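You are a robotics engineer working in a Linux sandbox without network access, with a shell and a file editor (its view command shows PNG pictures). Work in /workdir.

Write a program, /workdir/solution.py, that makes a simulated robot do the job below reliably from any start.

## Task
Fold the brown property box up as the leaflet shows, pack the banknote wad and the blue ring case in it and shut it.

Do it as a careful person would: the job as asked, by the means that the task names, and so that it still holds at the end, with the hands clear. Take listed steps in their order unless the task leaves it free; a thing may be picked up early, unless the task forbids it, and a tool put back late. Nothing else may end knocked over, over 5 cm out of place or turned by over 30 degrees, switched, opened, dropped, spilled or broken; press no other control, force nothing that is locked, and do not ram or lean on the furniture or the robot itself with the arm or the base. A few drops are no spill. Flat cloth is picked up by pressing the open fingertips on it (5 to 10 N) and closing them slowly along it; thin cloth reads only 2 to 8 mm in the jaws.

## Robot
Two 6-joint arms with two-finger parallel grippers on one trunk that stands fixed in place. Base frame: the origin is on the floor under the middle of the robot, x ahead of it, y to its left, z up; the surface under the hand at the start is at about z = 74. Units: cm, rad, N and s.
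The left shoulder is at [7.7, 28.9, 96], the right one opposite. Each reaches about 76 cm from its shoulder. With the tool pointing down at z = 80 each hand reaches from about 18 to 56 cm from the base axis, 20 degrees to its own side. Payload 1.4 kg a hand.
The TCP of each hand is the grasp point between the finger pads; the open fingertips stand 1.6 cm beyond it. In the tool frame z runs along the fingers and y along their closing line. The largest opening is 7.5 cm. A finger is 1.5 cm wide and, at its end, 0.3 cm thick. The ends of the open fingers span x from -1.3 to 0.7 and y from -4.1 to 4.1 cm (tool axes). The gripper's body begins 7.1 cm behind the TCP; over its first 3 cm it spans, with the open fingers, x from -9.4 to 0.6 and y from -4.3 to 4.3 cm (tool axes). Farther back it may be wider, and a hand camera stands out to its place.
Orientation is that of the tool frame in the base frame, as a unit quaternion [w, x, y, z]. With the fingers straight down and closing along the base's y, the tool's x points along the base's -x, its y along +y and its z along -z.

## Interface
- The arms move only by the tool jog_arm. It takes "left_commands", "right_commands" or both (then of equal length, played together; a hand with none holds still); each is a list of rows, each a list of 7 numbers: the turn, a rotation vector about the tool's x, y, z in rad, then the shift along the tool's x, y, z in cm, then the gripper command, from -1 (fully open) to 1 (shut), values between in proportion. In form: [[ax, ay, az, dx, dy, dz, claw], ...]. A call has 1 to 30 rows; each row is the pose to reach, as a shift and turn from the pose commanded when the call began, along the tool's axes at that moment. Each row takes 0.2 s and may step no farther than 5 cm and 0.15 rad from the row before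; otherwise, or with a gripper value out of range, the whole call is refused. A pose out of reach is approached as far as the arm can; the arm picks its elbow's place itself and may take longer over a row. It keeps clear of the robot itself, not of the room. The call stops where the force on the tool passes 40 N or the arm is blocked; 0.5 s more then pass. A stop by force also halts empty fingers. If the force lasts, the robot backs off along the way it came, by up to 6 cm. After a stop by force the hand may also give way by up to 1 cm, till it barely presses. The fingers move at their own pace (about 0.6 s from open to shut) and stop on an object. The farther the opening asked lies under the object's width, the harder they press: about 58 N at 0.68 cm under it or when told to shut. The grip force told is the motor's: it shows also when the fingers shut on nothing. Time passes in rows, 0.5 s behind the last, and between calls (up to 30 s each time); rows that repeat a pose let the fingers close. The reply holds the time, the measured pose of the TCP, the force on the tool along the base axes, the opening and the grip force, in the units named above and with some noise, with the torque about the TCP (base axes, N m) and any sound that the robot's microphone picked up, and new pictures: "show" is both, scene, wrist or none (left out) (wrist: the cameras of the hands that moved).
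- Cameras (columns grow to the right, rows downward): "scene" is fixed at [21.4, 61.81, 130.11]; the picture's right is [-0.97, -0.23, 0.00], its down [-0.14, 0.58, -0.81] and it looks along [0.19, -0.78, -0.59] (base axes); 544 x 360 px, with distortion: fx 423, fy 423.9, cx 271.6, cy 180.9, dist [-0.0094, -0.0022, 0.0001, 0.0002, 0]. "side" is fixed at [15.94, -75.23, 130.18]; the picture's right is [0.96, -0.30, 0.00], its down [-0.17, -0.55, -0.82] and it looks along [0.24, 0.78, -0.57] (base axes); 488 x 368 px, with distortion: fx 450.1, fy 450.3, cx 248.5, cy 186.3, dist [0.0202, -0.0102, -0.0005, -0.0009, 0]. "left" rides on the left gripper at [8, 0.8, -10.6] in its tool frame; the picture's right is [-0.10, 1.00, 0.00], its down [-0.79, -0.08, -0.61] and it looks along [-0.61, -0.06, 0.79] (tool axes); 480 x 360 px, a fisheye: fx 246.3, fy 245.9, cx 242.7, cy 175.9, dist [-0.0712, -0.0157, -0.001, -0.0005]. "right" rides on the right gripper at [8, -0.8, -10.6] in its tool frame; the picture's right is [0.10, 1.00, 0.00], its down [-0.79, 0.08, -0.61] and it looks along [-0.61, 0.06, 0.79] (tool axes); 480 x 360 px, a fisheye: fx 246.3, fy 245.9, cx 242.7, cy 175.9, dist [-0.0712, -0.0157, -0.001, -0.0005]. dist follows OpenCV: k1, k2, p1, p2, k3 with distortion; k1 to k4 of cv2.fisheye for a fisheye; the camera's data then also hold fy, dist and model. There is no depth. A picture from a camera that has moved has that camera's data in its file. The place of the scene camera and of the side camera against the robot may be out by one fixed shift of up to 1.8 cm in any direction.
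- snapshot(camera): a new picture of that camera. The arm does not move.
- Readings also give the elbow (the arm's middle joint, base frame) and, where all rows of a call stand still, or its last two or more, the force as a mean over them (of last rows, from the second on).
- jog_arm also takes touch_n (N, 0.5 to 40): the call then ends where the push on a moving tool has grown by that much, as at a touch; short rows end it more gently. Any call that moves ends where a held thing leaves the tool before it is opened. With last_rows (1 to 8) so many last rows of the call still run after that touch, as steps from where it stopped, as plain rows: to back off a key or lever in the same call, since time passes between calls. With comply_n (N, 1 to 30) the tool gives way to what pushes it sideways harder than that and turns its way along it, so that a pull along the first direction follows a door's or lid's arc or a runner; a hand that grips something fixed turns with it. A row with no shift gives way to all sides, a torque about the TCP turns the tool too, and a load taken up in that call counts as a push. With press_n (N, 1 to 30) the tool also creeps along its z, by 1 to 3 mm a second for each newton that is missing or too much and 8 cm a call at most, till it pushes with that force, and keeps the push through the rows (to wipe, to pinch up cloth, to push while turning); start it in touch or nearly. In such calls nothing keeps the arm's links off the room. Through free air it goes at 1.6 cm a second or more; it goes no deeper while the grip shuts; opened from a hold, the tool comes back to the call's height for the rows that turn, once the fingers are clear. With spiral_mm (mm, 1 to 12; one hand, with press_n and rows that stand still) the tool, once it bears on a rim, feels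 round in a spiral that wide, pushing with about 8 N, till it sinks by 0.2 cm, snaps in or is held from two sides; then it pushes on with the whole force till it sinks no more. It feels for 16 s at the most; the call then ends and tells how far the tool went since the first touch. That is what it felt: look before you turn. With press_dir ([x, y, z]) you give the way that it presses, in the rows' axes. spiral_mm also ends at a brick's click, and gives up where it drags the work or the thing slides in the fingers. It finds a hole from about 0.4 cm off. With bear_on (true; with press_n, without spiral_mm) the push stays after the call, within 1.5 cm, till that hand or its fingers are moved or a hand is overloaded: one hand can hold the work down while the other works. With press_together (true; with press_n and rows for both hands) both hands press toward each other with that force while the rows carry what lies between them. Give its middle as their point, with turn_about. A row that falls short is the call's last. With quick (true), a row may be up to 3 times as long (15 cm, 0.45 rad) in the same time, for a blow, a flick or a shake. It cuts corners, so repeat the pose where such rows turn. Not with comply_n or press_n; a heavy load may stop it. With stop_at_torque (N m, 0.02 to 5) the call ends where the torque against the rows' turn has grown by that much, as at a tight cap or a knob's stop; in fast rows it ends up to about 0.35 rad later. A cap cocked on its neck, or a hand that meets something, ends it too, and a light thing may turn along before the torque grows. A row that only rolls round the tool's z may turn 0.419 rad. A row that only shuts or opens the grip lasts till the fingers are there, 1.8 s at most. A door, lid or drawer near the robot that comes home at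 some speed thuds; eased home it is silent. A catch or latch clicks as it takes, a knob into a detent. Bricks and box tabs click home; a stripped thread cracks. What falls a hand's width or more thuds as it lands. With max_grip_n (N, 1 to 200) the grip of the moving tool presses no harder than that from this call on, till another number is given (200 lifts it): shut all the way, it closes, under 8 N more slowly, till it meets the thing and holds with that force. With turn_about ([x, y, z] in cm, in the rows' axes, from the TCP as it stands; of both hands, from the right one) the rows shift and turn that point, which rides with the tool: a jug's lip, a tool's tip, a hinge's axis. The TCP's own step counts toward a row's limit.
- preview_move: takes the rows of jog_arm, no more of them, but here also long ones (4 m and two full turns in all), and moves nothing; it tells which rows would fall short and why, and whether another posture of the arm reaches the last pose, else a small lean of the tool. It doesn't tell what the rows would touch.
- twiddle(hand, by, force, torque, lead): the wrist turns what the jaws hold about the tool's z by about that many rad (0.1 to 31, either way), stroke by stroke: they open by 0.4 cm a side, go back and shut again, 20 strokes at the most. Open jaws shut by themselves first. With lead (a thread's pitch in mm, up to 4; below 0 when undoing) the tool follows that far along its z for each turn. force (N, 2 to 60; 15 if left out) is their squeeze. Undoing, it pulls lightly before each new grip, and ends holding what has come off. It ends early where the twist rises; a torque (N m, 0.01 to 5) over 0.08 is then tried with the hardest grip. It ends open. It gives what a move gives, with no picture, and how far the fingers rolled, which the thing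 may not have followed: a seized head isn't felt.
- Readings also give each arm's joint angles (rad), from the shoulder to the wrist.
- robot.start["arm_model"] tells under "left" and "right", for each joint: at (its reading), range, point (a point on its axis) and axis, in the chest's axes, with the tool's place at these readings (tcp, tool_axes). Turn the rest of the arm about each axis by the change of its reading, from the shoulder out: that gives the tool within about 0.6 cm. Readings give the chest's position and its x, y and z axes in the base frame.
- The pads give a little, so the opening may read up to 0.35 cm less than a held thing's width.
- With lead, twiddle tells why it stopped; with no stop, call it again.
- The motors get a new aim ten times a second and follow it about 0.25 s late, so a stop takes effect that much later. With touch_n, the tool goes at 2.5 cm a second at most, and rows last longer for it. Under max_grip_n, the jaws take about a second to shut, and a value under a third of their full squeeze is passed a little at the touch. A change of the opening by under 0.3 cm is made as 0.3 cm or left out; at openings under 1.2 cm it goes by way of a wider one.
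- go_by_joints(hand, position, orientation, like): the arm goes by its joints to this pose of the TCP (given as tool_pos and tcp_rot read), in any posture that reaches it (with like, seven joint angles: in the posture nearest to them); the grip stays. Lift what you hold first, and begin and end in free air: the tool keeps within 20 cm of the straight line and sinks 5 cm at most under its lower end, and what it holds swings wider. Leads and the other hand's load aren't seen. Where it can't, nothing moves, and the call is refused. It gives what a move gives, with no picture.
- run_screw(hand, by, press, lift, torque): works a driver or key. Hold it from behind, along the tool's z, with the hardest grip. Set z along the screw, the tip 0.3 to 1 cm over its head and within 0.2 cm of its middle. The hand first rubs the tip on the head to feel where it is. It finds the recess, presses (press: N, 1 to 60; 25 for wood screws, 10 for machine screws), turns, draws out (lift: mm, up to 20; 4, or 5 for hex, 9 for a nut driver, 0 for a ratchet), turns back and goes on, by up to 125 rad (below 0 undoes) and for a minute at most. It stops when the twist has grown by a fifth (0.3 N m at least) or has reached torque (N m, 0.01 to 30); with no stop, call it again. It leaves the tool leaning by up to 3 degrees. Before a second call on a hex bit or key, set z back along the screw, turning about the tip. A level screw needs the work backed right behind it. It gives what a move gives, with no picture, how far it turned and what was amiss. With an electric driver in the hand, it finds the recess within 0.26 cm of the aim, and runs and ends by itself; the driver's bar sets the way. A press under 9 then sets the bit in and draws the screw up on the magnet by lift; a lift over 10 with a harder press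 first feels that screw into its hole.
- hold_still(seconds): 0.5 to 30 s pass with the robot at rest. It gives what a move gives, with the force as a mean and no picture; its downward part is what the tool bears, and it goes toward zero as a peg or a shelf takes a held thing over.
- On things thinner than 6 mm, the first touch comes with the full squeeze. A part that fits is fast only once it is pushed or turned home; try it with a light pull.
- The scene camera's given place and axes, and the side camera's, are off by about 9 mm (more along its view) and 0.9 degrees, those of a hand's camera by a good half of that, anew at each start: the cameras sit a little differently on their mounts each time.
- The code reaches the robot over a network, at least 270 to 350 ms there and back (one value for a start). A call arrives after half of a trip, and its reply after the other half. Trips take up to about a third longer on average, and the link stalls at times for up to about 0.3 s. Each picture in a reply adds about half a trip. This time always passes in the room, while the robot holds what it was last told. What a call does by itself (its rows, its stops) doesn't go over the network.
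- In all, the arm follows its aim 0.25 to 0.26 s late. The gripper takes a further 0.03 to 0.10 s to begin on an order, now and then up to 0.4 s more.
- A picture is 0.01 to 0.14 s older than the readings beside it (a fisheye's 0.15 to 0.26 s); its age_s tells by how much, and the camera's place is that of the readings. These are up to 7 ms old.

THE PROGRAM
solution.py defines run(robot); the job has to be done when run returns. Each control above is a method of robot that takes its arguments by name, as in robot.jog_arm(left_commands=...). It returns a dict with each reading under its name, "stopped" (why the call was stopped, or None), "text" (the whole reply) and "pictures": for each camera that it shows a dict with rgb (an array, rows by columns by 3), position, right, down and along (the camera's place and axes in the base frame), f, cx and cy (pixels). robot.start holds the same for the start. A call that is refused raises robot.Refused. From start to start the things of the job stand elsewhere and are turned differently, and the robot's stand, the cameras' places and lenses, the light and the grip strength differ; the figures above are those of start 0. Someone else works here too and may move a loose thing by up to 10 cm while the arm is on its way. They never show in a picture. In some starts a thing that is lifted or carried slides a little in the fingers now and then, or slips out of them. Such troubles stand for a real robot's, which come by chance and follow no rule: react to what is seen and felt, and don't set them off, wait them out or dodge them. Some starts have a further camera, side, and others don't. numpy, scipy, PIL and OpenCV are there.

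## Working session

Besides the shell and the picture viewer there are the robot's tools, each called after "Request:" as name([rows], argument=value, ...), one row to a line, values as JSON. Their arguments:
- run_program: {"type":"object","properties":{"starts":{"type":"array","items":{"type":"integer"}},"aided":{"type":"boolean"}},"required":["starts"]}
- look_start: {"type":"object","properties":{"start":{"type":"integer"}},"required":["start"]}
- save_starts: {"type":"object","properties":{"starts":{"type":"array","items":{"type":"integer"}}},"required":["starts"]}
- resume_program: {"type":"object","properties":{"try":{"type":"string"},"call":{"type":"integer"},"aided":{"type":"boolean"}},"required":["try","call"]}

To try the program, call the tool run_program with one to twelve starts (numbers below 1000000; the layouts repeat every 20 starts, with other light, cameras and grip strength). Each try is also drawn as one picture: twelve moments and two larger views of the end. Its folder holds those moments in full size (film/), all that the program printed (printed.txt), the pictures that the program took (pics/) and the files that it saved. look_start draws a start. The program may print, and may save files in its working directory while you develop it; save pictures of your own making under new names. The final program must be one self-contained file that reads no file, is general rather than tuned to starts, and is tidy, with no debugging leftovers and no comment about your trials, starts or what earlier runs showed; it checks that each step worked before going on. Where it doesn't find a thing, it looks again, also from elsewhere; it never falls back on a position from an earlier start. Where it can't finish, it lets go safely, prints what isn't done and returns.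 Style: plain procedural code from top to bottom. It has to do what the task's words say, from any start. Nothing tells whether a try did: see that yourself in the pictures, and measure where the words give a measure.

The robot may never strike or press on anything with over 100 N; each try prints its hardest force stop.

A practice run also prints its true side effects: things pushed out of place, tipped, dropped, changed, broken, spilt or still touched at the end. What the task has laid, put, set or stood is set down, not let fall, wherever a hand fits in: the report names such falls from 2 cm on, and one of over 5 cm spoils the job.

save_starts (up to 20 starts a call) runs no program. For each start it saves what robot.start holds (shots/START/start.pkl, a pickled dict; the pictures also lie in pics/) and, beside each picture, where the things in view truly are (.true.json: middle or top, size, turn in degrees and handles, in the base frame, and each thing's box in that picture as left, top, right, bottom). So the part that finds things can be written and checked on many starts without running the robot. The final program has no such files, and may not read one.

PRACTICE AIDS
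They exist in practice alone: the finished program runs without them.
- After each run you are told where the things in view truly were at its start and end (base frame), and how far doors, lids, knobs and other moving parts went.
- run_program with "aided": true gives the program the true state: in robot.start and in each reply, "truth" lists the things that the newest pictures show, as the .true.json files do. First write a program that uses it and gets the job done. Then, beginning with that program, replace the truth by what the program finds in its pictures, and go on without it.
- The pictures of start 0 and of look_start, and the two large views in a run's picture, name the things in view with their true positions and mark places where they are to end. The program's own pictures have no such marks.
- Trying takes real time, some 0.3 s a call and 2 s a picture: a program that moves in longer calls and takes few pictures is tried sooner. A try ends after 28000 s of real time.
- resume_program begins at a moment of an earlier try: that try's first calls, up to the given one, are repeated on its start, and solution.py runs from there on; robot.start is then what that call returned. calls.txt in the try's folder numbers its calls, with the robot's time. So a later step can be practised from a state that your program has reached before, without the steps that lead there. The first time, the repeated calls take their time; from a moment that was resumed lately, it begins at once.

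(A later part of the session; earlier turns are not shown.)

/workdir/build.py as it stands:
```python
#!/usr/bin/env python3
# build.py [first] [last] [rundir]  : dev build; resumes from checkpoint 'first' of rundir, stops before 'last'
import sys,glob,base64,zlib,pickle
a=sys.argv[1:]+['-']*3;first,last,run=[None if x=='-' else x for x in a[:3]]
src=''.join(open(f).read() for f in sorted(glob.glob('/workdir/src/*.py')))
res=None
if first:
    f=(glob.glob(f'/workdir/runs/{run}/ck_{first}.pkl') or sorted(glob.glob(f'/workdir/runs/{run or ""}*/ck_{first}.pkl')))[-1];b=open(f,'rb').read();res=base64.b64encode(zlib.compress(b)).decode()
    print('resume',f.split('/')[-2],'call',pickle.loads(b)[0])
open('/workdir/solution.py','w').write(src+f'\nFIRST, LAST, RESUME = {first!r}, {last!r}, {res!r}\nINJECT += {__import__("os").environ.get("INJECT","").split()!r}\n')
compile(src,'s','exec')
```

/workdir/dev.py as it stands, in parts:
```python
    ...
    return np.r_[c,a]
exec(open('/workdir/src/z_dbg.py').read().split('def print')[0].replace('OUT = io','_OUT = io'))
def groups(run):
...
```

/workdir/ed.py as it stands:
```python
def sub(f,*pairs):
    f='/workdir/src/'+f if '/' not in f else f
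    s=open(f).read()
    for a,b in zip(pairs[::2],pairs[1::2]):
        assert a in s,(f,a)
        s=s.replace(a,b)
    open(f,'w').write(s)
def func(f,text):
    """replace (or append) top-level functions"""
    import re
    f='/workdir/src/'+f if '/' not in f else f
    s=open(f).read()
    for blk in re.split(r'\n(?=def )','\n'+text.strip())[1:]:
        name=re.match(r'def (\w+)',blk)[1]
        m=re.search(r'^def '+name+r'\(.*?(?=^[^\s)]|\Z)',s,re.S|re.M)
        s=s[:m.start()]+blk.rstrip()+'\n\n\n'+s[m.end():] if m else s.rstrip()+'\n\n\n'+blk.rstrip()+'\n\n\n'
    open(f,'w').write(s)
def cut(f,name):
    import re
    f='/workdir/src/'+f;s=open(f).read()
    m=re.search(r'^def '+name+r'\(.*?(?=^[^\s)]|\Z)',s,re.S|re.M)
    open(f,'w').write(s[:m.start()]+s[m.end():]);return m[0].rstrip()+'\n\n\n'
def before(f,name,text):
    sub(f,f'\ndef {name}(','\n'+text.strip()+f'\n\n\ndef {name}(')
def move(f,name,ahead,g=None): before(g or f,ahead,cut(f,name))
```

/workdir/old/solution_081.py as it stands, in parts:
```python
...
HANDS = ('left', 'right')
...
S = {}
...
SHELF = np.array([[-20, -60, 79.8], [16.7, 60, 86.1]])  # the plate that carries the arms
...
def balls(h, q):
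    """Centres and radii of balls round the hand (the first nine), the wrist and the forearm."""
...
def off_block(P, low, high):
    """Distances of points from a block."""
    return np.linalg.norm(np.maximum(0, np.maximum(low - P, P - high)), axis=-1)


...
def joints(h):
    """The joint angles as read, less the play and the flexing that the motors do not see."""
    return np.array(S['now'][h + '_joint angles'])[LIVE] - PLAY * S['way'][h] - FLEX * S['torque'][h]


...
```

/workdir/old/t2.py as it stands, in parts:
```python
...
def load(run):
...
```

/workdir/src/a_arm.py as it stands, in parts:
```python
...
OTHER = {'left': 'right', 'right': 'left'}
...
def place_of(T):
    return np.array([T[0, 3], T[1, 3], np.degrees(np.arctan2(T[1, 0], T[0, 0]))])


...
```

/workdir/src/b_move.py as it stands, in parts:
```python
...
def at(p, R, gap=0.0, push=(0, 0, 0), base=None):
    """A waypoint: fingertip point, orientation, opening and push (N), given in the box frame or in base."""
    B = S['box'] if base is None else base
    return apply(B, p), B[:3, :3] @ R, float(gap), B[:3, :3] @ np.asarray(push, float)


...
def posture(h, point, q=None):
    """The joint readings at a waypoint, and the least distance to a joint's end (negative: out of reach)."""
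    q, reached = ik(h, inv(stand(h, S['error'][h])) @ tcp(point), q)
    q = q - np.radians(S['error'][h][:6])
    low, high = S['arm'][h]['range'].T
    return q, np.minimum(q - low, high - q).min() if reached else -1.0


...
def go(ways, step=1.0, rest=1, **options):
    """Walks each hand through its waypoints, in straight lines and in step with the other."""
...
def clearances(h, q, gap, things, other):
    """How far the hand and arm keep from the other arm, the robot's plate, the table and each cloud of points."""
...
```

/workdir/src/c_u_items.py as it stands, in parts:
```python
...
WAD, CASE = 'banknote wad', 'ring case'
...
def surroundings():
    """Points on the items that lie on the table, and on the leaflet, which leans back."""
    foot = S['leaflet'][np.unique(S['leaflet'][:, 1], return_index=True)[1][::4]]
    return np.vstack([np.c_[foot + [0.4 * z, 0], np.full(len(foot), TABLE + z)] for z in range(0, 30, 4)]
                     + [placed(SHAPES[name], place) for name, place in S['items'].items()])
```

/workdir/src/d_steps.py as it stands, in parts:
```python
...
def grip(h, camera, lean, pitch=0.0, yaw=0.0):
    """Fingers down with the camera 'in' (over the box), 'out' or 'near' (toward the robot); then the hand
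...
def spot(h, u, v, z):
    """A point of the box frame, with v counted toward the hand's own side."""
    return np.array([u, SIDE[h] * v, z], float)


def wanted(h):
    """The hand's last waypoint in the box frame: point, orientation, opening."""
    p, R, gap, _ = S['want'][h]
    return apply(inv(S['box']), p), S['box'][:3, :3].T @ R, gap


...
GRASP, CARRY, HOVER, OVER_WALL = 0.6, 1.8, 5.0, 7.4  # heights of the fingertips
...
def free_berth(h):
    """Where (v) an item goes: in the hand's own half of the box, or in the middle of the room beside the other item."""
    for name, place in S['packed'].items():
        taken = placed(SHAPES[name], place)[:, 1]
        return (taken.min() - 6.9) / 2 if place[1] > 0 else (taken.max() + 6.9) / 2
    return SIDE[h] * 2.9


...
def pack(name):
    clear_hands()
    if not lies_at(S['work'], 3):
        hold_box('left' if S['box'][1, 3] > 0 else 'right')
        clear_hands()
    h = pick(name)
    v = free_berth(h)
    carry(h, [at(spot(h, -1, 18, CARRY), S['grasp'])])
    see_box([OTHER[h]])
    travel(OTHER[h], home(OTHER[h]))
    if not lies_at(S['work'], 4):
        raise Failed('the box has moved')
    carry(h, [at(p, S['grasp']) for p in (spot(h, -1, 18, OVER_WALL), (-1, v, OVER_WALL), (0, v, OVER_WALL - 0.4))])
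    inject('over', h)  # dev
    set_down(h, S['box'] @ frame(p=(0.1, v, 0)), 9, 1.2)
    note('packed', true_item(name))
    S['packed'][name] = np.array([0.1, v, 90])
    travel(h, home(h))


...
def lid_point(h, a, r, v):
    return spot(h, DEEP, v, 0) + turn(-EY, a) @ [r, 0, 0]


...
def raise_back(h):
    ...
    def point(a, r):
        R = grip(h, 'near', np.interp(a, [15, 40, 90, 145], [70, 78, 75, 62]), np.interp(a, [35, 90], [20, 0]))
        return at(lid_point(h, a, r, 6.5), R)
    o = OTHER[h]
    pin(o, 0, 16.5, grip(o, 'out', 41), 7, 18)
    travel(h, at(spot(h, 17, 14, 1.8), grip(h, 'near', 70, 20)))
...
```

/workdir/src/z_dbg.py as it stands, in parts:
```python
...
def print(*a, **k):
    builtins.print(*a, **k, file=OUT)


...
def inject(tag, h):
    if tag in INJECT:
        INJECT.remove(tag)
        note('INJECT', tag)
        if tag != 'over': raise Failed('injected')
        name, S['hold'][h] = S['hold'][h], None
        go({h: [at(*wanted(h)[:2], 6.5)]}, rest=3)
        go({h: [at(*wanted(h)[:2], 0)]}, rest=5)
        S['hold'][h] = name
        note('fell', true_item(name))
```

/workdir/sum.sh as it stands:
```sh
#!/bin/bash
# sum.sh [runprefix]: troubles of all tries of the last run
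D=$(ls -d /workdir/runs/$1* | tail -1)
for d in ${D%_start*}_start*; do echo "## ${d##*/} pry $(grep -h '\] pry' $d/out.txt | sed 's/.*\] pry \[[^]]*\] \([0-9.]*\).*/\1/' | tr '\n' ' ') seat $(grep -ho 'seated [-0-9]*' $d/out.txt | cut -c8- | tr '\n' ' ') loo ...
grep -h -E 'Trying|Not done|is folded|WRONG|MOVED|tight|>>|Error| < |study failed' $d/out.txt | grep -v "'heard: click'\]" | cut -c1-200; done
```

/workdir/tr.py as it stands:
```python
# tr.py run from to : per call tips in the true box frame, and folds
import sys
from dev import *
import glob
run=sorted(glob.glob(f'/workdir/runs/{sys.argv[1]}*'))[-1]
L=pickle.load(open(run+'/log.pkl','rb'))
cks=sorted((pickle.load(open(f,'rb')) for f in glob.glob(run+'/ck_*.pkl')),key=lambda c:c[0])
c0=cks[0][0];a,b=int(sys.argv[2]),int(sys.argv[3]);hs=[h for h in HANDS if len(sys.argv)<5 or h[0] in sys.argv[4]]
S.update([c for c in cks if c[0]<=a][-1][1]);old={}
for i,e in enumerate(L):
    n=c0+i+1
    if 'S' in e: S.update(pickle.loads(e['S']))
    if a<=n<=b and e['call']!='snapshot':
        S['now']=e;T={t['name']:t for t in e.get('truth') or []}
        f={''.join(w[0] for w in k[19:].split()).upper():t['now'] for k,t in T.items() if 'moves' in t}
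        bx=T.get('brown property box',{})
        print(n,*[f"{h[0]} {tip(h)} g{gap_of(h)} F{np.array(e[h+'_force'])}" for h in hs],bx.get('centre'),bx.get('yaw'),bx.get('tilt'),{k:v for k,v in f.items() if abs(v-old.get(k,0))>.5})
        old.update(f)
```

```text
truly, parts that move: brown property box front wall turns from 90 (shut) to 0 (open) degrees: 0 at the start, 0 to 89.5 on the way, 89.4 at the end; brown property box left front ear turns from 90 (shut) to 0 (open) degrees: -0 at the start, -0 to 171 on the way, 89.4 at the end; brown property box left inner wall turns from 90 (shut) to 0 (open) degrees: -0 at the start, -0 to 108.9 on the way, 88.6 at the end; brown property box right front ear turns from 90 (shut) to 0 (open) degrees: -0 at the start, -0 to 169.8 on the way, 89.4 at the end; brown property box left wall top turns from 90 (shut) to 0 (open) degrees: -0 at the start, -0 to 103.3 on the way, 90.6 at the end; brown property box left outer wall turns from 90 (shut) to 0 (open) degrees: -0 at the start, -0 to 90.6 on the way, 89.5 at the end; brown property box left back ear turns from 90 (shut) to 0 (open) degrees: 0 at the start, -22.6 to 169.1 on the way, 89.4 at the end; brown property box right outer wall turns from 90 (shut) to 0 (open) degrees: -0 at the start, -0.2 to 90.6 on the way, 89.5 at the end

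start 409: the program ran to its end; ended at 987 s after 459 calls; force stops 0; side effects: none; picture: runs/081_start409/film.png
truly, at the start (base frame, cm): brown property box middle [38.4, 13.7, 74.1], turned -89.0 degrees; banknote wad middle [43.9, 34.0, 75.0], turned -23.0 degrees; brown property box inside top [38.8, 13.7, 74.2], turned -89.0 degrees; blue ring case middle [50.2, -18.7, 75.2], turned 117.0 degrees; brown property box left front ear middle [31.0, 23.9, 74.1], turned to -0.0 degrees (shut 90.0, open 0.0); brown property box left outer wall middle [38.2, 24.8, 74.1], turned to 0.1 degrees (shut 90.0, open 0.0); brown property box left wall top middle [38.1, 27.5, 74.1], turned to -0.2 degrees (shut 90.0, open 0.0); brown property box left inner wall middle [38.0, 30.2, 74.1], turned to -0.1 degrees (shut 90.0, open 0.0); brown property box front wall middle [31.1, 13.5, 74.1], turned to -0.0 degrees (shut 90.0, open 0.0); brown property box left back ear middle [45.4, 24.3, 74.1], turned to 0.0 degrees (shut 90.0, open 0.0); brown property box back wall middle [45.8, 13.9, 74.1], turned to 0.0 degrees (shut 90.0, open 0.0); brown property box right front ear middle [31.5, 3.1, 74.1], turned to -0.0 degrees (shut 90.0, open 0.0); brown property box left lid wing middle [52.9, 23.6, 74.1], turned to 0.0 degrees (shut 90.0, open 0.0); brown property box right outer wall middle [38.7, 2.6, 74.1], turned to -0.0 degrees (shut 90.0, open 0.0); brown property box lid middle [53.0, 14.0, 74.1], turned to -0.0 degrees (shut 90.0, open 0.0); brown property box right wall top middle [38.8, -0.1, 74.1], turned to 0.0 degrees (shut 90.0, open 0.0)
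truly, at the end (base frame, cm): brown property box left wall top middle [39.4, 12.9, 79.1], turned to 91.5 degrees (shut 90.0, open 0.0); brown property box left outer wall middle [39.4, 13.1, 76.6], turned to 89.5 degrees (shut 90.0, open 0.0); brown property box left lid wing middle [39.6, 11.8, 77.1], turned to 103.3 degrees (shut 90.0, open 0.0); brown property box lid middle [41.4, 4.7, 78.9], turned to 91.5 degrees (shut 90.0, open 0.0); brown property box front wall middle [36.6, 3.6, 76.6], turned to 89.3 degrees (shut 90.0, open 0.0); brown property box tuck flap middle [36.8, 3.6, 76.5], turned to 88.0 degrees (shut 90.0, open 0.0); brown property box right wall top middle [43.2, -3.5, 79.1], turned to 91.8 degrees (shut 90.0, open 0.0); brown property box right outer wall middle [43.3, -3.7, 76.6], turned to 89.5 degrees (shut 90.0, open 0.0); brown property box back wall middle [46.0, 5.8, 76.6], turned to 91.0 degrees (shut 90.0, open 0.0); brown property box right inner wall middle [43.1, -3.2, 76.7], turned to 87.4 degrees (shut 90.0, open 0.0)
truly, parts that move: brown property box left front ear turns from 90 (shut) to 0 (open) degrees: -0 at the start, -0 to 168.8 on the way, 89.4 at the end; brown property box left outer wall turns from 90 (shut) to 0 (open) degrees: 0.1 at the start, -0 to 90.6 on the way, 89.5 at the end; brown property box left wall top turns from 90 (shut) to 0 (open) degrees: -0.2 at the start, -0.2 to 103.4 on the way, 91.5 at the end; brown property box left inner wall turns from 90 (shut) to 0 (open) degrees: -0.1 at the start, -0.1 to 108.1 on the way, 87.7 at the end; brown property box front wall turns from 90 (shut) to 0 (open) degrees: -0 at the start, -0 to 89.5 on the way, 89.3 at the end; brown property box left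 back ear turns from 90 (shut) to 0 (open) degrees: 0 at the start, -23.3 to 171.2 on the way, 89.5 at the end; brown property box back wall turns from 90 (shut) to 0 (open) degrees: 0 at the start, 0 to 151.6 on the way, 91 at the end; brown property box right front ear turns from 90 (shut) to 0 (open) degrees: -0 at the start, -0 to 171.7 on the way, 89.4 at the end

start 413: the program ran to its end; ended at 1007 s after 468 calls; force stops 0; side effects: none; picture: runs/081_start413/film.png
truly, at the start (base frame, cm): brown property box middle [31.1, -2.1, 74.1], turned -105.0 degrees; banknote wad middle [44.8, 27.8, 74.9], turned 92.0 degrees; brown property box inside top [31.5, -2.2, 74.2], turned -105.0 degrees; blue ring case middle [43.9, -28.7, 75.2], turned 85.0 degrees; brown property box left inner wall middle [35.3, 13.9, 74.1], turned to -0.0 degrees (shut 90.0, open 0.0); brown property box right back ear middle [35.4, -14.0, 74.1], turned to 0.0 degrees (shut 90.0, open 0.0); brown property box left wall top middle [34.6, 11.3, 74.1], turned to -0.0 degrees (shut 90.0, open 0.0); brown property box right inner wall middle [26.9, -18.0, 74.1], turned to -0.0 degrees (shut 90.0, open 0.0); brown property box right wall top middle [27.6, -15.5, 74.1], turned to -0.0 degrees (shut 90.0, open 0.0); brown property box right outer wall middle [28.3, -12.8, 74.1], turned to -0.0 degrees (shut 90.0, open 0.0); brown property box right lid wing middle [42.9, -15.1, 74.1], turned to 0.0 degrees (shut 90.0, open 0.0); brown property box left outer wall middle [33.9, 8.7, 74.1], turned to -0.0 degrees (shut 90.0, open 0.0); brown property box left front ear middle [26.8, 9.8, 74.1], turned to -0.0 degrees (shut 90.0, open 0.0); brown property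 box left back ear middle [40.7, 6.2, 74.1], turned to 0.0 degrees (shut 90.0, open 0.0); brown property box right front ear middle [21.5, -10.3, 74.1], turned to -0.0 degrees (shut 90.0, open 0.0); brown property box back wall middle [38.2, -3.9, 74.1], turned to -0.0 degrees (shut 90.0, open 0.0)
truly, at the end (base frame, cm): brown property box left wall top middle [38.6, 13.1, 79.1], turned to 94.1 degrees (shut 90.0, open 0.0); brown property box left outer wall middle [38.5, 13.3, 76.6], turned to 89.5 degrees (shut 90.0, open 0.0); brown property box left inner wall middle [38.7, 12.8, 76.6], turned to 85.0 degrees (shut 90.0, open 0.0); brown property box left lid wing middle [38.8, 12.0, 77.1], turned to 103.3 degrees (shut 90.0, open 0.0); brown property box lid middle [40.7, 4.9, 78.9], turned to 91.2 degrees (shut 90.0, open 0.0); brown property box front wall middle [35.9, 3.7, 76.6], turned to 89.1 degrees (shut 90.0, open 0.0); brown property box tuck flap middle [36.1, 3.8, 76.5], turned to 88.3 degrees (shut 90.0, open 0.0); brown property box right wall top middle [42.8, -3.2, 79.1], turned to 86.8 degrees (shut 90.0, open 0.0); brown property box right outer wall middle [42.8, -3.4, 76.6], turned to 89.5 degrees (shut 90.0, open 0.0); brown property box back wall middle [45.3, 6.1, 76.6], turned to 91.3 degrees (shut 90.0, open 0.0); brown property box right inner wall middle [42.7, -2.9, 76.7], turned to 92.4 degrees (shut 90.0, open 0.0); brown property box right lid wing middle [42.4, -2.2, 77.1], turned to 103.3 degrees (shut 90.0, open 0.0)
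truly, parts that move: brown property box left inner wall turns from 90 (shut) to 0 (open) degrees: -0 at the start, -0 to 109.3 on the way, 85 at the end; brown property box right back ear turns from 90 (shut) to 0 (open) degrees: 0 at the start, -21.8 to 166.6 on the way, 89.4 at the end; brown property box left wall top turns from 90 (shut) to 0 (open) degrees: -0 at the start, -0 to 103.3 on the way, 94.1 at the end; brown property box right inner wall turns from 90 (shut) to 0 (open) degrees: -0 at the start, -0 to 108.5 on the way, 92.4 at the end; brown property box right wall top turns from 90 (shut) to 0 (open) degrees: -0 at the start, -0.3 to 93.6 on the way, 86.8 at the end; brown property box right outer wall turns from 90 (shut) to 0 (open) degrees: -0 at the start, -0 to 90.6 on the way, 89.5 at the end; brown property box right lid wing turns from 90 (shut) to 0 (open) degrees: 0 at the start, -0.4 to 172 on the way, 103.3 at the end; brown property box left outer wall turns from 90 (shut) to 0 (open) degrees: -0 at the start, -0 to 90.6 on the way, 89.5 at the end

start 419: the program ran to its end; ended at 1036 s after 481 calls; force stops 0; side effects: none; picture: runs/081_start419/film.png
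truly, at the start (base frame, cm): brown property box middle [33.8, 8.6, 74.1], turned -126.0 degrees; banknote wad middle [46.7, 34.5, 74.9], turned -122.0 degrees; brown property box inside top [34.1, 8.4, 74.2], turned -126.0 degrees; blue ring case middle [39.9, -29.4, 75.2], turned 78.0 degrees; brown property box left front ear middle [34.2, 21.3, 74.1], turned to -0.0 degrees (shut 90.0, open 0.0); brown property box right back ear middle [33.4, -4.0, 74.1], turned to 0.0 degrees (shut 90.0, open 0.0); brown property box right lid wing middle [39.9, -7.8, 74.1], turned to 0.0 degrees (shut 90.0, open 0.0); brown property box left outer wall middle [40.4, 17.6, 74.1], turned to -0.0 degrees (shut 90.0, open 0.0); brown property box left wall top middle [42.0, 19.8, 74.1], turned to -0.0 degrees (shut 90.0, open 0.0); brown property box right wall top middle [25.6, -2.5, 74.1], turned to -0.0 degrees (shut 90.0, open 0.0); brown property box right inner wall middle [24.0, -4.6, 74.1], turned to -0.0 degrees (shut 90.0, open 0.0); brown property box right outer wall middle [27.2, -0.3, 74.1], turned to -0.0 degrees (shut 90.0, open 0.0); brown property box left inner wall middle [43.6, 21.9, 74.1], turned to -0.0 degrees (shut 90.0, open 0.0); brown property box front wall middle [27.9, 13.0, 74.1], turned to 0.0 degrees (shut 90.0, open 0.0); brown property box back wall middle [39.7, 4.3, 74.1], turned to -0.0 degrees (shut 90.0, open 0.0); brown property box lid middle [45.5, 0.0, 74.1], turned to -0.0 degrees (shut 90.0, open 0.0)
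truly, at the end (base frame, cm): brown property box middle [42.3, 4.5, 74.1], turned -78.0 degrees; brown property box left wall top middle [40.6, 12.7, 79.1], turned to 91.0 degrees (shut 90.0, open 0.0); brown property box left outer wall middle [40.5, 12.9, 76.6], turned to 89.5 degrees (shut 90.0, open 0.0); brown property box left inner wall middle [40.6, 12.4, 76.7], turned to 88.2 degrees (shut 90.0, open 0.0); brown property box left lid wing middle [40.7, 11.7, 77.1], turned to 103.3 degrees (shut 90.0, open 0.0); brown property box lid middle [42.3, 4.5, 78.9], turned to 91.2 degrees (shut 90.0, open 0.0); brown property box front wall middle [37.5, 3.5, 76.6], turned to 89.2 degrees (shut 90.0, open 0.0); brown property box tuck flap middle [37.7, 3.6, 76.5], turned to 88.3 degrees (shut 90.0, open 0.0); brown property box right wall top middle [44.0, -3.7, 79.1], turned to 91.0 degrees (shut 90.0, open 0.0); brown property box right outer wall middle [44.0, -3.9, 76.6], turned to 89.5 degrees (shut 90.0, open 0.0); brown property box back wall middle [47.0, 5.5, 76.6], turned to 91.3 degrees (shut 90.0, open 0.0); brown property box right inner wall middle [43.9, -3.4, 76.7], turned to 88.2 degrees (shut 90.0, open 0.0)
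truly, parts that move: brown property box left front ear turns from 90 (shut) to 0 (open) degrees: -0 at the start, -0 to 172 on the way, 89.4 at the end; brown property box right back ear turns from 90 (shut) to 0 (open) degrees: 0 at the start, -23.6 to 165.6 on the way, 89.4 at the end; brown property box right lid wing turns from 90 (shut) to 0 (open) degrees: 0 at the start, -0.3 to 172 on the way, 103.3 at the end; brown property box left outer wall turns from 90 (shut) to 0 (open) degrees: -0 at the start, -0 to 90.6 on the way, 89.5 at the end; brown property box left wall top turns from 90 (shut) to 0 (open) degrees: -0 at the start, -0 to 103.3 on the way, 91 at the end; brown property box right wall top turns from 90 (shut) to 0 (open) degrees: -0 at the start, -0.3 to 93.7 on the way, 91 at the end; brown property box right inner wall turns from 90 (shut) to 0 (open) degrees: -0 at the start, -0 to 111.7 on the way, 88.2 at the end; brown property box right outer wall turns from 90 (shut) to 0 (open) degrees: -0 at the start, -0 to 90.6 on the way, 89.5 at the end
```

```bash
cd /workdir; cp old/solution_081.py solution.py; ./sum.sh | sed 's/; the commanded pose.*//; s/the force on the tool passed.*/40N/' | uniq | cut -c1-170 | head -60; grep -h "\] carry" runs/081_start1015/out.txt | tail -8 | cut -c1-140
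```

```text
## 081_start1006 pry 37  seat -14 -14  looks 26 minq 0.83
The box is folded, packed and shut.
## 081_start1015 pry 22 27  seat -14 0  looks 28 minq 0.83
[318] >> ['stopped in row 1 (left hand): 40N
[319] >> ['stopped in row 3 (left hand): 40N
The box is folded, packed and shut.
## 081_start400 pry 22 22  seat 0 0  looks 28 minq 0.83
[364] >> ['stopped in row 7 (right hand): 40N
The box is folded, packed and shut.
## 081_start403 pry 32  seat -14 -14  looks 27 minq 0.84
The box is folded, packed and shut.
## 081_start405 pry 37  seat -14 0  looks 27 minq 0.90
The box is folded, packed and shut.
## 081_start409 pry 32  seat -14 0  looks 26 minq 0.77
The box is folded, packed and shut.
## 081_start412 pry 22 27  seat -14 0  looks 28 minq 0.82
[322] >> ['stopped in row 1 (right hand): the held thing left the tool
The box is folded, packed and shut.
## 081_start413 pry 37  seat 0 0  looks 26 minq 0.80
The box is folded, packed and shut.
## 081_start415 pry 37  seat -14 0  looks 26 minq 0.81
The box is folded, packed and shut.
## 081_start416 pry 22  seat -14 0  looks 26 minq 0.81
[334] >> ['stopped in row 4 (right hand): 40N
The box is folded, packed and shut.
## 081_start419 pry 37  seat -14 0  looks 26 minq 0.80
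The box is folded, packed and shut.
## 081_start435 pry 27 27  seat -14 0  looks 28 minq 0.81
[30] >> ["left hand out of reach, approached as far as the arm can: row 1 (row 1: the arm can't take that pose from this posture; short by 0.0 cm and 0.052 rad)"]
The box is folded, packed and shut.
[374] carry [ 8.51 40.66  1.53] 5.14 (array([ 8.1 , 40.55, 92.04]), 75.8, 1)
[375] carry [-1.02 17.96  1.73] 5.14 (array([-1.39, 17.98, 89.04]), 76.2, 0)
[382] carry [-0.27  2.95  6.85] 5.14 (array([-0.72,  3.09, 88.04]), 81.4, 0)
[383] carry [-0.14  2.99  0.59] 5.14 (array([-0.72,  3.09, 88.04]), 75.1, 0)
[394] carry [ -0.02 -38.38   1.88] 4.55 (array([  0.39, -38.4 ,  99.3 ]), 76.6, 0)
[395] carry [ -1.09 -17.97   1.75] 4.55 (array([ -0.57, -18.02,  89.3 ]), 76.6, 1)
[402] carry [-0.16 -3.13  6.98] 4.55 (array([ 0.3 , -3.39, 89.3 ]), 81.8, 0)
[403] carry [-0.08 -3.28  0.53] 4.55 (array([ 0.3 , -3.39, 89.3 ]), 75.4, 0)
```

```bash
cd /workdir && for x in "1015 318" "400 364" "416 334"; do set -- $x; grep -B2 -A3 "^\[$2\] >>" runs/081_start$1/out.txt | cut -c1-170; echo; done; export OMP_NUM_THREADS=1; python3 tr.py 081_start1015 316 320 | cut -c1-230
```

```text
[316] f [-1.5 -7.6  2.2] err [0.1 0.3 0. ] g2.2 F[-1. -1. -1.] back=82.7 RI=63.8 RT=87.9
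[316] rolled  | r tip [-1.4  -7.31  2.18] err [0.97 0.77 0.58] gap 2.2
[318] >> ['stopped in row 1 (left hand): the force on the tool passed its limit at 40 N (the readings are from after the stop); the commanded pose is now the measured one
[319] >> ['stopped in row 3 (left hand): the force on the tool passed its limit at 40 N (the readings are from after the stop); the commanded pose is now the measured one
[320] f shut box [37.5, -1.0, 74.1] y0 t0 RBE=90 RFE=90 RI=109 RT=70.9 | r tip [-1.25 -8.18  1.31] err [ 0.23 -0.28  0.21] gap 0.88
[321] f out RI=115 RT=59.5 | r tip [-1.2  -7.73  1.4 ] err [0.29 0.27 0.3 ] gap 1.05

[362] f [-1.5  7.6  2.2] err [-0.1  0.  -0.1] g2.05 F[-1. -1. -2.] LBE=91.3 LFE=91.5 LI=50.7
[362] rolled  | l tip [-1.56  7.61  2.06] err [0.78 0.1  0.52] gap 2.05
[364] >> ['stopped in row 7 (right hand): the force on the tool passed its limit at 40 N (the readings are from after the stop); the commanded pose is now the measured on
[365] f shut box [36.5, -1.6, 74.1] y0 t0 LBE=90 LFE=90 LI=109 LT=71.5 | l tip [-1.42  8.45  1.45] err [0.06 0.55 0.35] gap 0.93
[366] f out box [36.5, -1.6, 74.2] y0 t1 LI=101 LO=89.5 LT=78.5 | l tip [-1.45  8.04  1.18] err [0.04 0.04 0.08] gap 1.02
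[368] >> ['heard: click']

[332] f [-1.5  7.6  2.2] err [ 0.  -0.3 -0. ] g2.25 F[ 0.  1. -2.] LBE=90.4 LI=47.6
[332] rolled  | l tip [-1.47  7.3   2.13] err [ 0.63 -0.85  0.66] gap 2.25
[334] >> ['stopped in row 4 (right hand): the force on the tool passed its limit at 40 N (the readings are from after the stop); the commanded pose is now the measured on
[335] f shut box [42.7, -0.9, 74.1] y-1 t0 LFE=90 LI=109 LT=71.3 | l tip [-1.16  8.    1.44] err [0.33 0.1  0.34] gap 0.87
[336] f out box [42.7, -0.9, 74.2] y0 t1 LBE=89.4 LI=102 LO=89.5 LT=77.3 | l tip [-1.19  7.63  1.3 ] err [ 0.3  -0.37  0.2 ] gap 1.02
[338] >> ['heard: click']

316 l [-5.06  3.74  2.62] g0.14 F[-2.9  1.8 13.5] r [-1.52 -7.24  2.18] g2.2 F[-1.9 -2.8  2.9] [37.5, -1.1, 74.1] -90.0 0 {'RFE': 92.3, 'RIW': 63.8, 'RWT': 87.9, 'ROW': 90.1, 'LFE': 91.2, 'FW': 88.4, 'RBE': 93.1, 'LOW': 0.9, 'LBE'
317 l [-5.03  3.71  2.64] g0.14 F[-1.9  1.4 13.4] r [-1.41 -7.31  1.3 ] g2.83 F[-2.6 -2.5  1.9] [37.5, -1.1, 74.1] -90.0 0 {'RIW': 67.0, 'ROW': 89.1, 'RWT': 89.6, 'RBE': 90.2}
318 l [-4.76  3.6   2.88] g0.14 F[2.2 1.1 4.3] r [-1.36 -7.93  1.29] g1.44 F[ 2.6  0.4 -0.8] [37.5, -1.0, 74.1] -90.0 0 {'RFE': 93.3, 'RIW': 97.6, 'ROW': 90.6, 'RWT': 75.4, 'RBE': 92.4}
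319 l [-4.73  3.62  2.86] g0.14 F[0.7 2.7 3.2] r [-1.32 -8.11  1.35] g0.88 F[-1.1 -3.4  1.1] [37.5, -1.0, 74.1] -90.0 0 {'RFE': 90.0, 'RIW': 109.3, 'RWT': 71.0, 'RBE': 90.0}
320 l [-5.12  3.77  2.55] g0.14 F[-0.4  2.  15.8] r [-1.38 -8.1   1.31] g0.88 F[ 0.2 -3.6  2.1] [37.5, -1.0, 74.1] -90.0 0 {}
```

```bash
cd /workdir && grep -E "== before (lift_lid|raise_back|flatten)|press" runs/081_start1015/out.txt | cut -c1-150; sed -n 108,132p runs/081_start1015/calls.txt | awk '{printf "%s:%s:%s ", $1,$2,substr($4,1,1)}'; echo; echo; sed -n 85,140p runs/080_start1015/calls.txt | awk '{printf "%s:%s:%s ", $1,$2,substr($4,1,1)}'
```

```text
[87] == before lift_lid_l 
[143] == before raise_back_l back=22.8 lid=-1.8
[150] press back=151 LBE=-22.3 LW=43.4 lid=-0.9 RBE=-22.3 | l tip [1.15 6.01 2.34] err [ 0.42 -0.49  1.61] gap 0.0
[157] == before flatten_wing_l back=84.3 LBE=-8.3 lid=0.2 RBE=-8.3 RFE=1.3 tuck=0.3
108:231.1:j 109:231.5:s 110:232.0:s 111:232.4:s 112:233.1:s 113:237.6:j 114:239.8:j 115:241.6:j 116:242.8:j 117:244.1:j 118:247.9:j 119:249.4:j 120:250.8:j 121:252.2:j 122:253.7:j 123:255.1:j 124:256.8:j 125:260.0:j 126:262.9:j 127:263.2:s 128:263.7:s 129:264.2:s 130:264.7:s 131:268.4:j 132:270.3:j 

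85:180.8:s 86:186.4:j 87:186.7:s 88:189.2:j 89:194.4:j 90:197.2:j 91:202.3:j 92:202.6:s 93:203.1:s 94:203.6:s 95:204.1:s 96:207.6:j 97:209.8:j 98:211.6:j 99:212.9:j 100:214.1:j 101:216.4:j 102:217.8:j 103:219.2:j 104:220.8:j 105:222.2:j 106:223.7:j 107:225.3:j 108:229.3:j 109:232.6:j 110:232.9:s 111:233.4:s 112:233.9:s 113:234.4:s 114:238.2:j 115:240.0:j 116:242.6:j 117:245.3:j 118:247.4:j 119:249.2:j 120:252.9:j 121:257.5:j 122:260.4:j 123:260.8:s 124:261.3:s 125:261.7:s 126:262.2:s 127:265.7:j 128:267.6:j 129:270.4:j 130:273.1:j 131:280.0:j 132:282.6:j 133:283.6:j 134:286.5:j 135:288.9:j 136:293.0:j 137:294.0:g 138:297.0:j 139:302.1:j 140:307.1:j 
```

```bash
cd /workdir && cat > solution.py <<'EOF'
def run(robot):
    s = robot.start
    print([l for l in s['text'].split('\n') if not l.startswith(('chest', 'right_', 'left_ft', 'left_elbow'))], s['stopped'])
    print([(t['name'][19:], t.get('now', t['centre'])) for t in s['truth'] if t['name'][19:] in ('', 'back wall', 'lid')])
    raise SystemError('probe only')
EOF
```

```text
(no output)
```

Request:
resume_program(try="080_start1015", call=132, aided=true)

```text
start 1015: the program crashed; ended at 283 s after 0 calls; force stops 0; side effects: property box back is still touched; property box lid is still touched; property box right inner is still touched; picture: runs/082_start1015/film.png
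truly, at the start (base frame, cm): brown property box middle [31.6, -12.9, 74.1], turned -61.0 degrees; banknote wad middle [37.9, 12.3, 74.9], turned 8.0 degrees; brown property box inside top [31.9, -12.7, 74.2], turned -61.0 degrees; blue ring case middle [36.9, -39.9, 75.2], turned 98.0 degrees; brown property box left wall top middle [25.0, -0.8, 74.1], turned to -0.0 degrees (shut 90.0, open 0.0); brown property box left outer wall middle [26.3, -3.2, 74.1], turned to -0.0 degrees (shut 90.0, open 0.0); brown property box left inner wall middle [23.7, 1.6, 74.1], turned to -0.0 degrees (shut 90.0, open 0.0); brown property box left back ear middle [32.9, -0.3, 74.1], turned to 0.0 degrees (shut 90.0, open 0.0); brown property box left front ear middle [20.3, -7.2, 74.1], turned to -0.0 degrees (shut 90.0, open 0.0); brown property box left lid wing middle [39.9, 2.5, 74.1], turned to 0.0 degrees (shut 90.0, open 0.0); brown property box back wall middle [38.1, -9.4, 74.1], turned to -0.0 degrees (shut 90.0, open 0.0); brown property box right front ear middle [30.3, -25.5, 74.1], turned to -0.0 degrees (shut 90.0, open 0.0); brown property box right inner wall middle [39.5, -27.4, 74.1], turned to -0.0 degrees (shut 90.0, open 0.0); brown property box front wall middle [25.2, -16.4, 74.1], turned to 0.0 degrees (shut 90.0, open 0.0); brown property box right wall top middle [38.2, -25.1, 74.1], turned to -0.0 degrees (shut 90.0, open 0.0); brown property box lid middle [44.4, -5.9, 74.1], turned to -0.0 degrees (shut 90.0, open 0.0)
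truly, at the end (base frame, cm): brown property box middle [27.5, 5.8, 74.1], turned -87.0 degrees; banknote wad middle [45.7, 39.3, 74.9], turned 91.0 degrees; brown property box inside top [27.9, 5.9, 74.2], turned -87.0 degrees; blue ring case middle [36.9, -39.9, 75.2], turned 98.0 degrees; brown property box right inner wall middle [28.4, -10.6, 74.1], turned to 0.2 degrees (shut 90.0, open 0.0); brown property box left back ear middle [30.1, 16.4, 75.6], turned to -3.2 degrees (shut 90.0, open 0.0); brown property box right wall top middle [28.3, -8.0, 74.1], turned to -0.2 degrees (shut 90.0, open 0.0); brown property box left lid wing middle [23.8, 15.2, 79.9], turned to 13.1 degrees (shut 90.0, open 0.0); brown property box left outer wall middle [26.9, 16.9, 74.1], turned to -0.0 degrees (shut 90.0, open 0.0); brown property box right outer wall middle [28.1, -5.2, 74.1], turned to 0.0 degrees (shut 90.0, open 0.0); brown property box left wall top middle [26.8, 19.7, 74.1], turned to 0.3 degrees (shut 90.0, open 0.0); brown property box right back ear middle [31.2, -4.4, 75.7], turned to -3.5 degrees (shut 90.0, open 0.0); brown property box back wall middle [30.4, 6.0, 75.7], turned to 141.5 degrees (shut 90.0, open 0.0); brown property box lid middle [24.7, 5.7, 80.1], turned to 0.4 degrees (shut 90.0, open 0.0); brown property box left inner wall middle [26.6, 22.3, 74.1], turned to -0.0 degrees (shut 90.0, open 0.0); brown property box right lid wing middle [25.1, -3.9, 80.2], turned to 0.2 degrees (shut 90.0, open 0.0)
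truly, parts that move: brown property box left wall top turns from 90 (shut) to 0 (open) degrees: -0 at the start, -0 to 0.3 on the way, 0.3 at the end; brown property box left outer wall turns from 90 (shut) to 0 (open) degrees: -0 at the start, -0 to -0 on the way, -0 at the end; brown property box left inner wall turns from 90 (shut) to 0 (open) degrees: -0 at the start, -0 to -0 on the way, -0 at the end; brown property box left back ear turns from 90 (shut) to 0 (open) degrees: 0 at the start, -3.2 to 1.4 on the way, -3.2 at the end; brown property box left front ear turns from 90 (shut) to 0 (open) degrees: -0 at the start, -0 to -0 on the way, 0 at the end; brown property box left lid wing turns from 90 (shut) to 0 (open) degrees: 0 at the start, 0 to 28.3 on the way, 13.1 at the end; brown property box back wall turns from 90 (shut) to 0 (open) degrees: -0 at the start, -0 to 141.5 on the way, 141.5 at the end; brown property box right front ear turns from 90 (shut) to 0 (open) degrees: -0 at the start, -0 to 1.3 on the way, 1.3 at the end
['t: 282.6', 'left_tool_pos: [28.15, 13.5, 77.9]', 'left_tcp_rot: [0.033, -0.02, 0.853, -0.521]', 'left_force: [1.3, 3.0, 5.7]', 'left_finger_gap: 0.0', 'left_finger_force: 39.8', 'left_joint angles: [0.058, 0.632, 0.0, 2.522, -0.284, 0.492, 0.269]', "left hand out of reach, approached as far as the arm can: row 9 (row 9: the arm would meet the robot's body; short by 0.5 cm and 0.0 rad)", "left joints allow a turn about the tool's z of: [2.443, -1.92]"] None
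[('', [27.5, 5.8, 74.1]), ('', [45.7, 39.3, 74.9]), ('', [36.9, -39.9, 75.2]), ('back wall', 141.5), ('lid', 0.4)]
Traceback (most recent call last):
  File "solution.py", line 5, in run
    raise SystemError('probe only')
SystemError: probe only
```

```bash
cd /workdir && cp old/solution_081.py solution.py; export OMP_NUM_THREADS=1 OPENBLAS_NUM_THREADS=1; cat > _t.py <<'EOF'
import sys
from dev import *
import glob,collections,os
res=collections.defaultdict(list)
for run in sorted(glob.glob('/workdir/runs/079_start*')+glob.glob('/workdir/runs/081_start*')):
    L=pickle.load(open(run+'/log.pkl','rb'))
    cks=sorted((pickle.load(open(f,'rb'))+(os.path.basename(f)[3:-4],) for f in glob.glob(run+'/ck_*.pkl')),key=lambda c:c[0])
    S.update(cks[-1][1]); m={}
    for i,e in enumerate(L):
        if e['call']=='snapshot': continue
        S['now']=e
        name=[c[2] for c in cks if c[0]<=i][-1]
        B={h:balls(h,joints(h)) for h in HANDS}
        for h in HANDS:
            d=(off_block(B[h][0],*SHELF)-B[h][1]).min()
            m[name,h[0]]=min(m.get((name,h[0]),9),d)
        d=(cdist(B['left'][0],B['right'][0])-B['left'][1][:,None]-B['right'][1]).min()
        m[name,'arms']=min(m.get((name,'arms'),9),d)
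    for k,d in m.items(): res[k].append((round(float(d),1),run.split('start')[-1]))
for k,v in res.items():
    if min(v)[0]<2: print(k,' '.join(f'{d}@{r}' for d,r in sorted(v)[:6]))
EOF
python3 _t.py
```

```text
('settle_blank', 'l') 1.6@415 2.2@315 2.3@1015 2.3@435 2.8@405 3.2@412
('raise_back_l', 'l') 0.8@1015 0.9@415 1.0@315 1.3@435 2.2@405 4.5@403
('fold_ear_l_b', 'l') 1.6@405 3.0@303 3.4@315 3.5@1015 3.5@415 3.6@412
('roll_side_r', 'arms') 1.5@419 1.9@319 2.4@311 2.5@309 2.8@302 2.8@409
('roll_side_l', 'arms') 1.8@308 2.3@319 2.6@303 2.7@309 2.8@311 2.9@435
```

```bash
cd /workdir && export OMP_NUM_THREADS=1 OPENBLAS_NUM_THREADS=1; cat > _t.py <<'EOF'
from dev import *
for r in ('081_start1015','081_start435'):
    S.update(pickle.load(open(f'runs/{r}/ck_raise_back_l.pkl','rb'))[1]); h='left'
    print(place_of(S['box']).round(1))
    for pitch in (0,-4,-8,-12):
        R=grip(h,'near',62,pitch);o=[]
        for pt in (at(lid_point(h,170,4.2,6.5),R),at(lid_point(h,30,5.5,6.5),R),at(spot(h,10,16,4),R)):
            q,room=posture(h,pt);c,rad=balls(h,q);d=off_block(c,*SHELF)-rad
            o.append((round(room,2),int(d.argmin()),round(d.min(),1),round(clearances(h,q,0,[surroundings()],balls('right',joints('right')))[-1],1)))
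        print(pitch,*[' '.join(map(str,x))+' |' for x in o])
EOF
python3 _t.py
```

```text
[27.4  6.3  2.1]
0 0.48 0 0.4 9.5 | 0.48 0 9.4 8.6 | 0.52 0 9.4 3.9 |
-4 0.47 0 1.4 8.7 | 0.47 0 10.3 8.6 | 0.55 0 10.3 3.9 |
-8 0.47 0 2.3 8.0 | 0.47 0 11.2 8.6 | 0.49 0 11.3 4.0 |
-12 0.47 0 3.3 7.7 | 0.48 0 12.2 8.6 | 0.37 0 12.2 3.6 |
[28.   6.   2.1]
0 0.48 0 0.9 9.8 | 0.48 0 9.8 8.9 | 0.51 0 9.8 4.2 |
-4 0.47 0 1.8 8.9 | 0.47 0 10.7 8.9 | 0.54 0 10.7 4.2 |
-8 0.47 0 2.7 8.2 | 0.47 0 11.7 8.9 | 0.5 0 11.7 4.3 |
-12 0.47 0 3.7 7.8 | 0.48 0 12.7 8.8 | 0.37 0 12.7 3.7 |
```

```bash
cd /workdir && cat > _e.py <<'EOF'
from ed import *
sub('d_steps.py','''np.interp(a, [35, 90], [20, 0]))
        return at(lid_point(h, a, r, 6.5), R)
    o = OTHER[h]
''','''np.interp(a, [35, 90, 145], [20, 0, away]))
        return at(lid_point(h, a, r, 6.5), R)
    o = OTHER[h]
    away = np.interp(S['box'][0, 3], [27, 31], [-9, 0])  # the pitch that keeps the camera off the robot's plate
''','''    v = free_berth(h)
''','''    v = free_berth(h)
    if name == CASE: inject('slide', h)  # dev
''')
sub('z_dbg.py','''        if tag != 'over': raise''','''        if tag == 'slide':
            p, R, _ = wanted(h); p[2] = GRASP; d = np.array([-1.0, 0, 1.45])
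            go({h: [at(p, R), at(p, R, 6), at(p, R, 6), at(p + d, R, 6)]}, rest=3)
            go({h: [at(p + d, R)]}, rest=6)
            return
        if tag != 'over': raise''')
EOF
python3 _e.py; export OMP_NUM_THREADS=1 OPENBLAS_NUM_THREADS=1; ./final.py old/solution_083.py; ./build.py >/dev/null; INJECT=slide ./dry.py 47,55 2>&1 | tail -8 | cut -c1-200; INJECT=slide ./build.py; grep -n "^INJECT" solution.py
```

```text
unused [] twice set()
block_shape undefined set() unused {'angles'}
lines 2024 long []
room*10,arm,slab,table,hand,box,things
== 47 moves,rows [313, 2886]
The box is folded, packed and shut.
== 55 moves,rows [305, 2874]
The box is folded, packed and shut.
2059:INJECT = []
2214:INJECT += ['slide']
```

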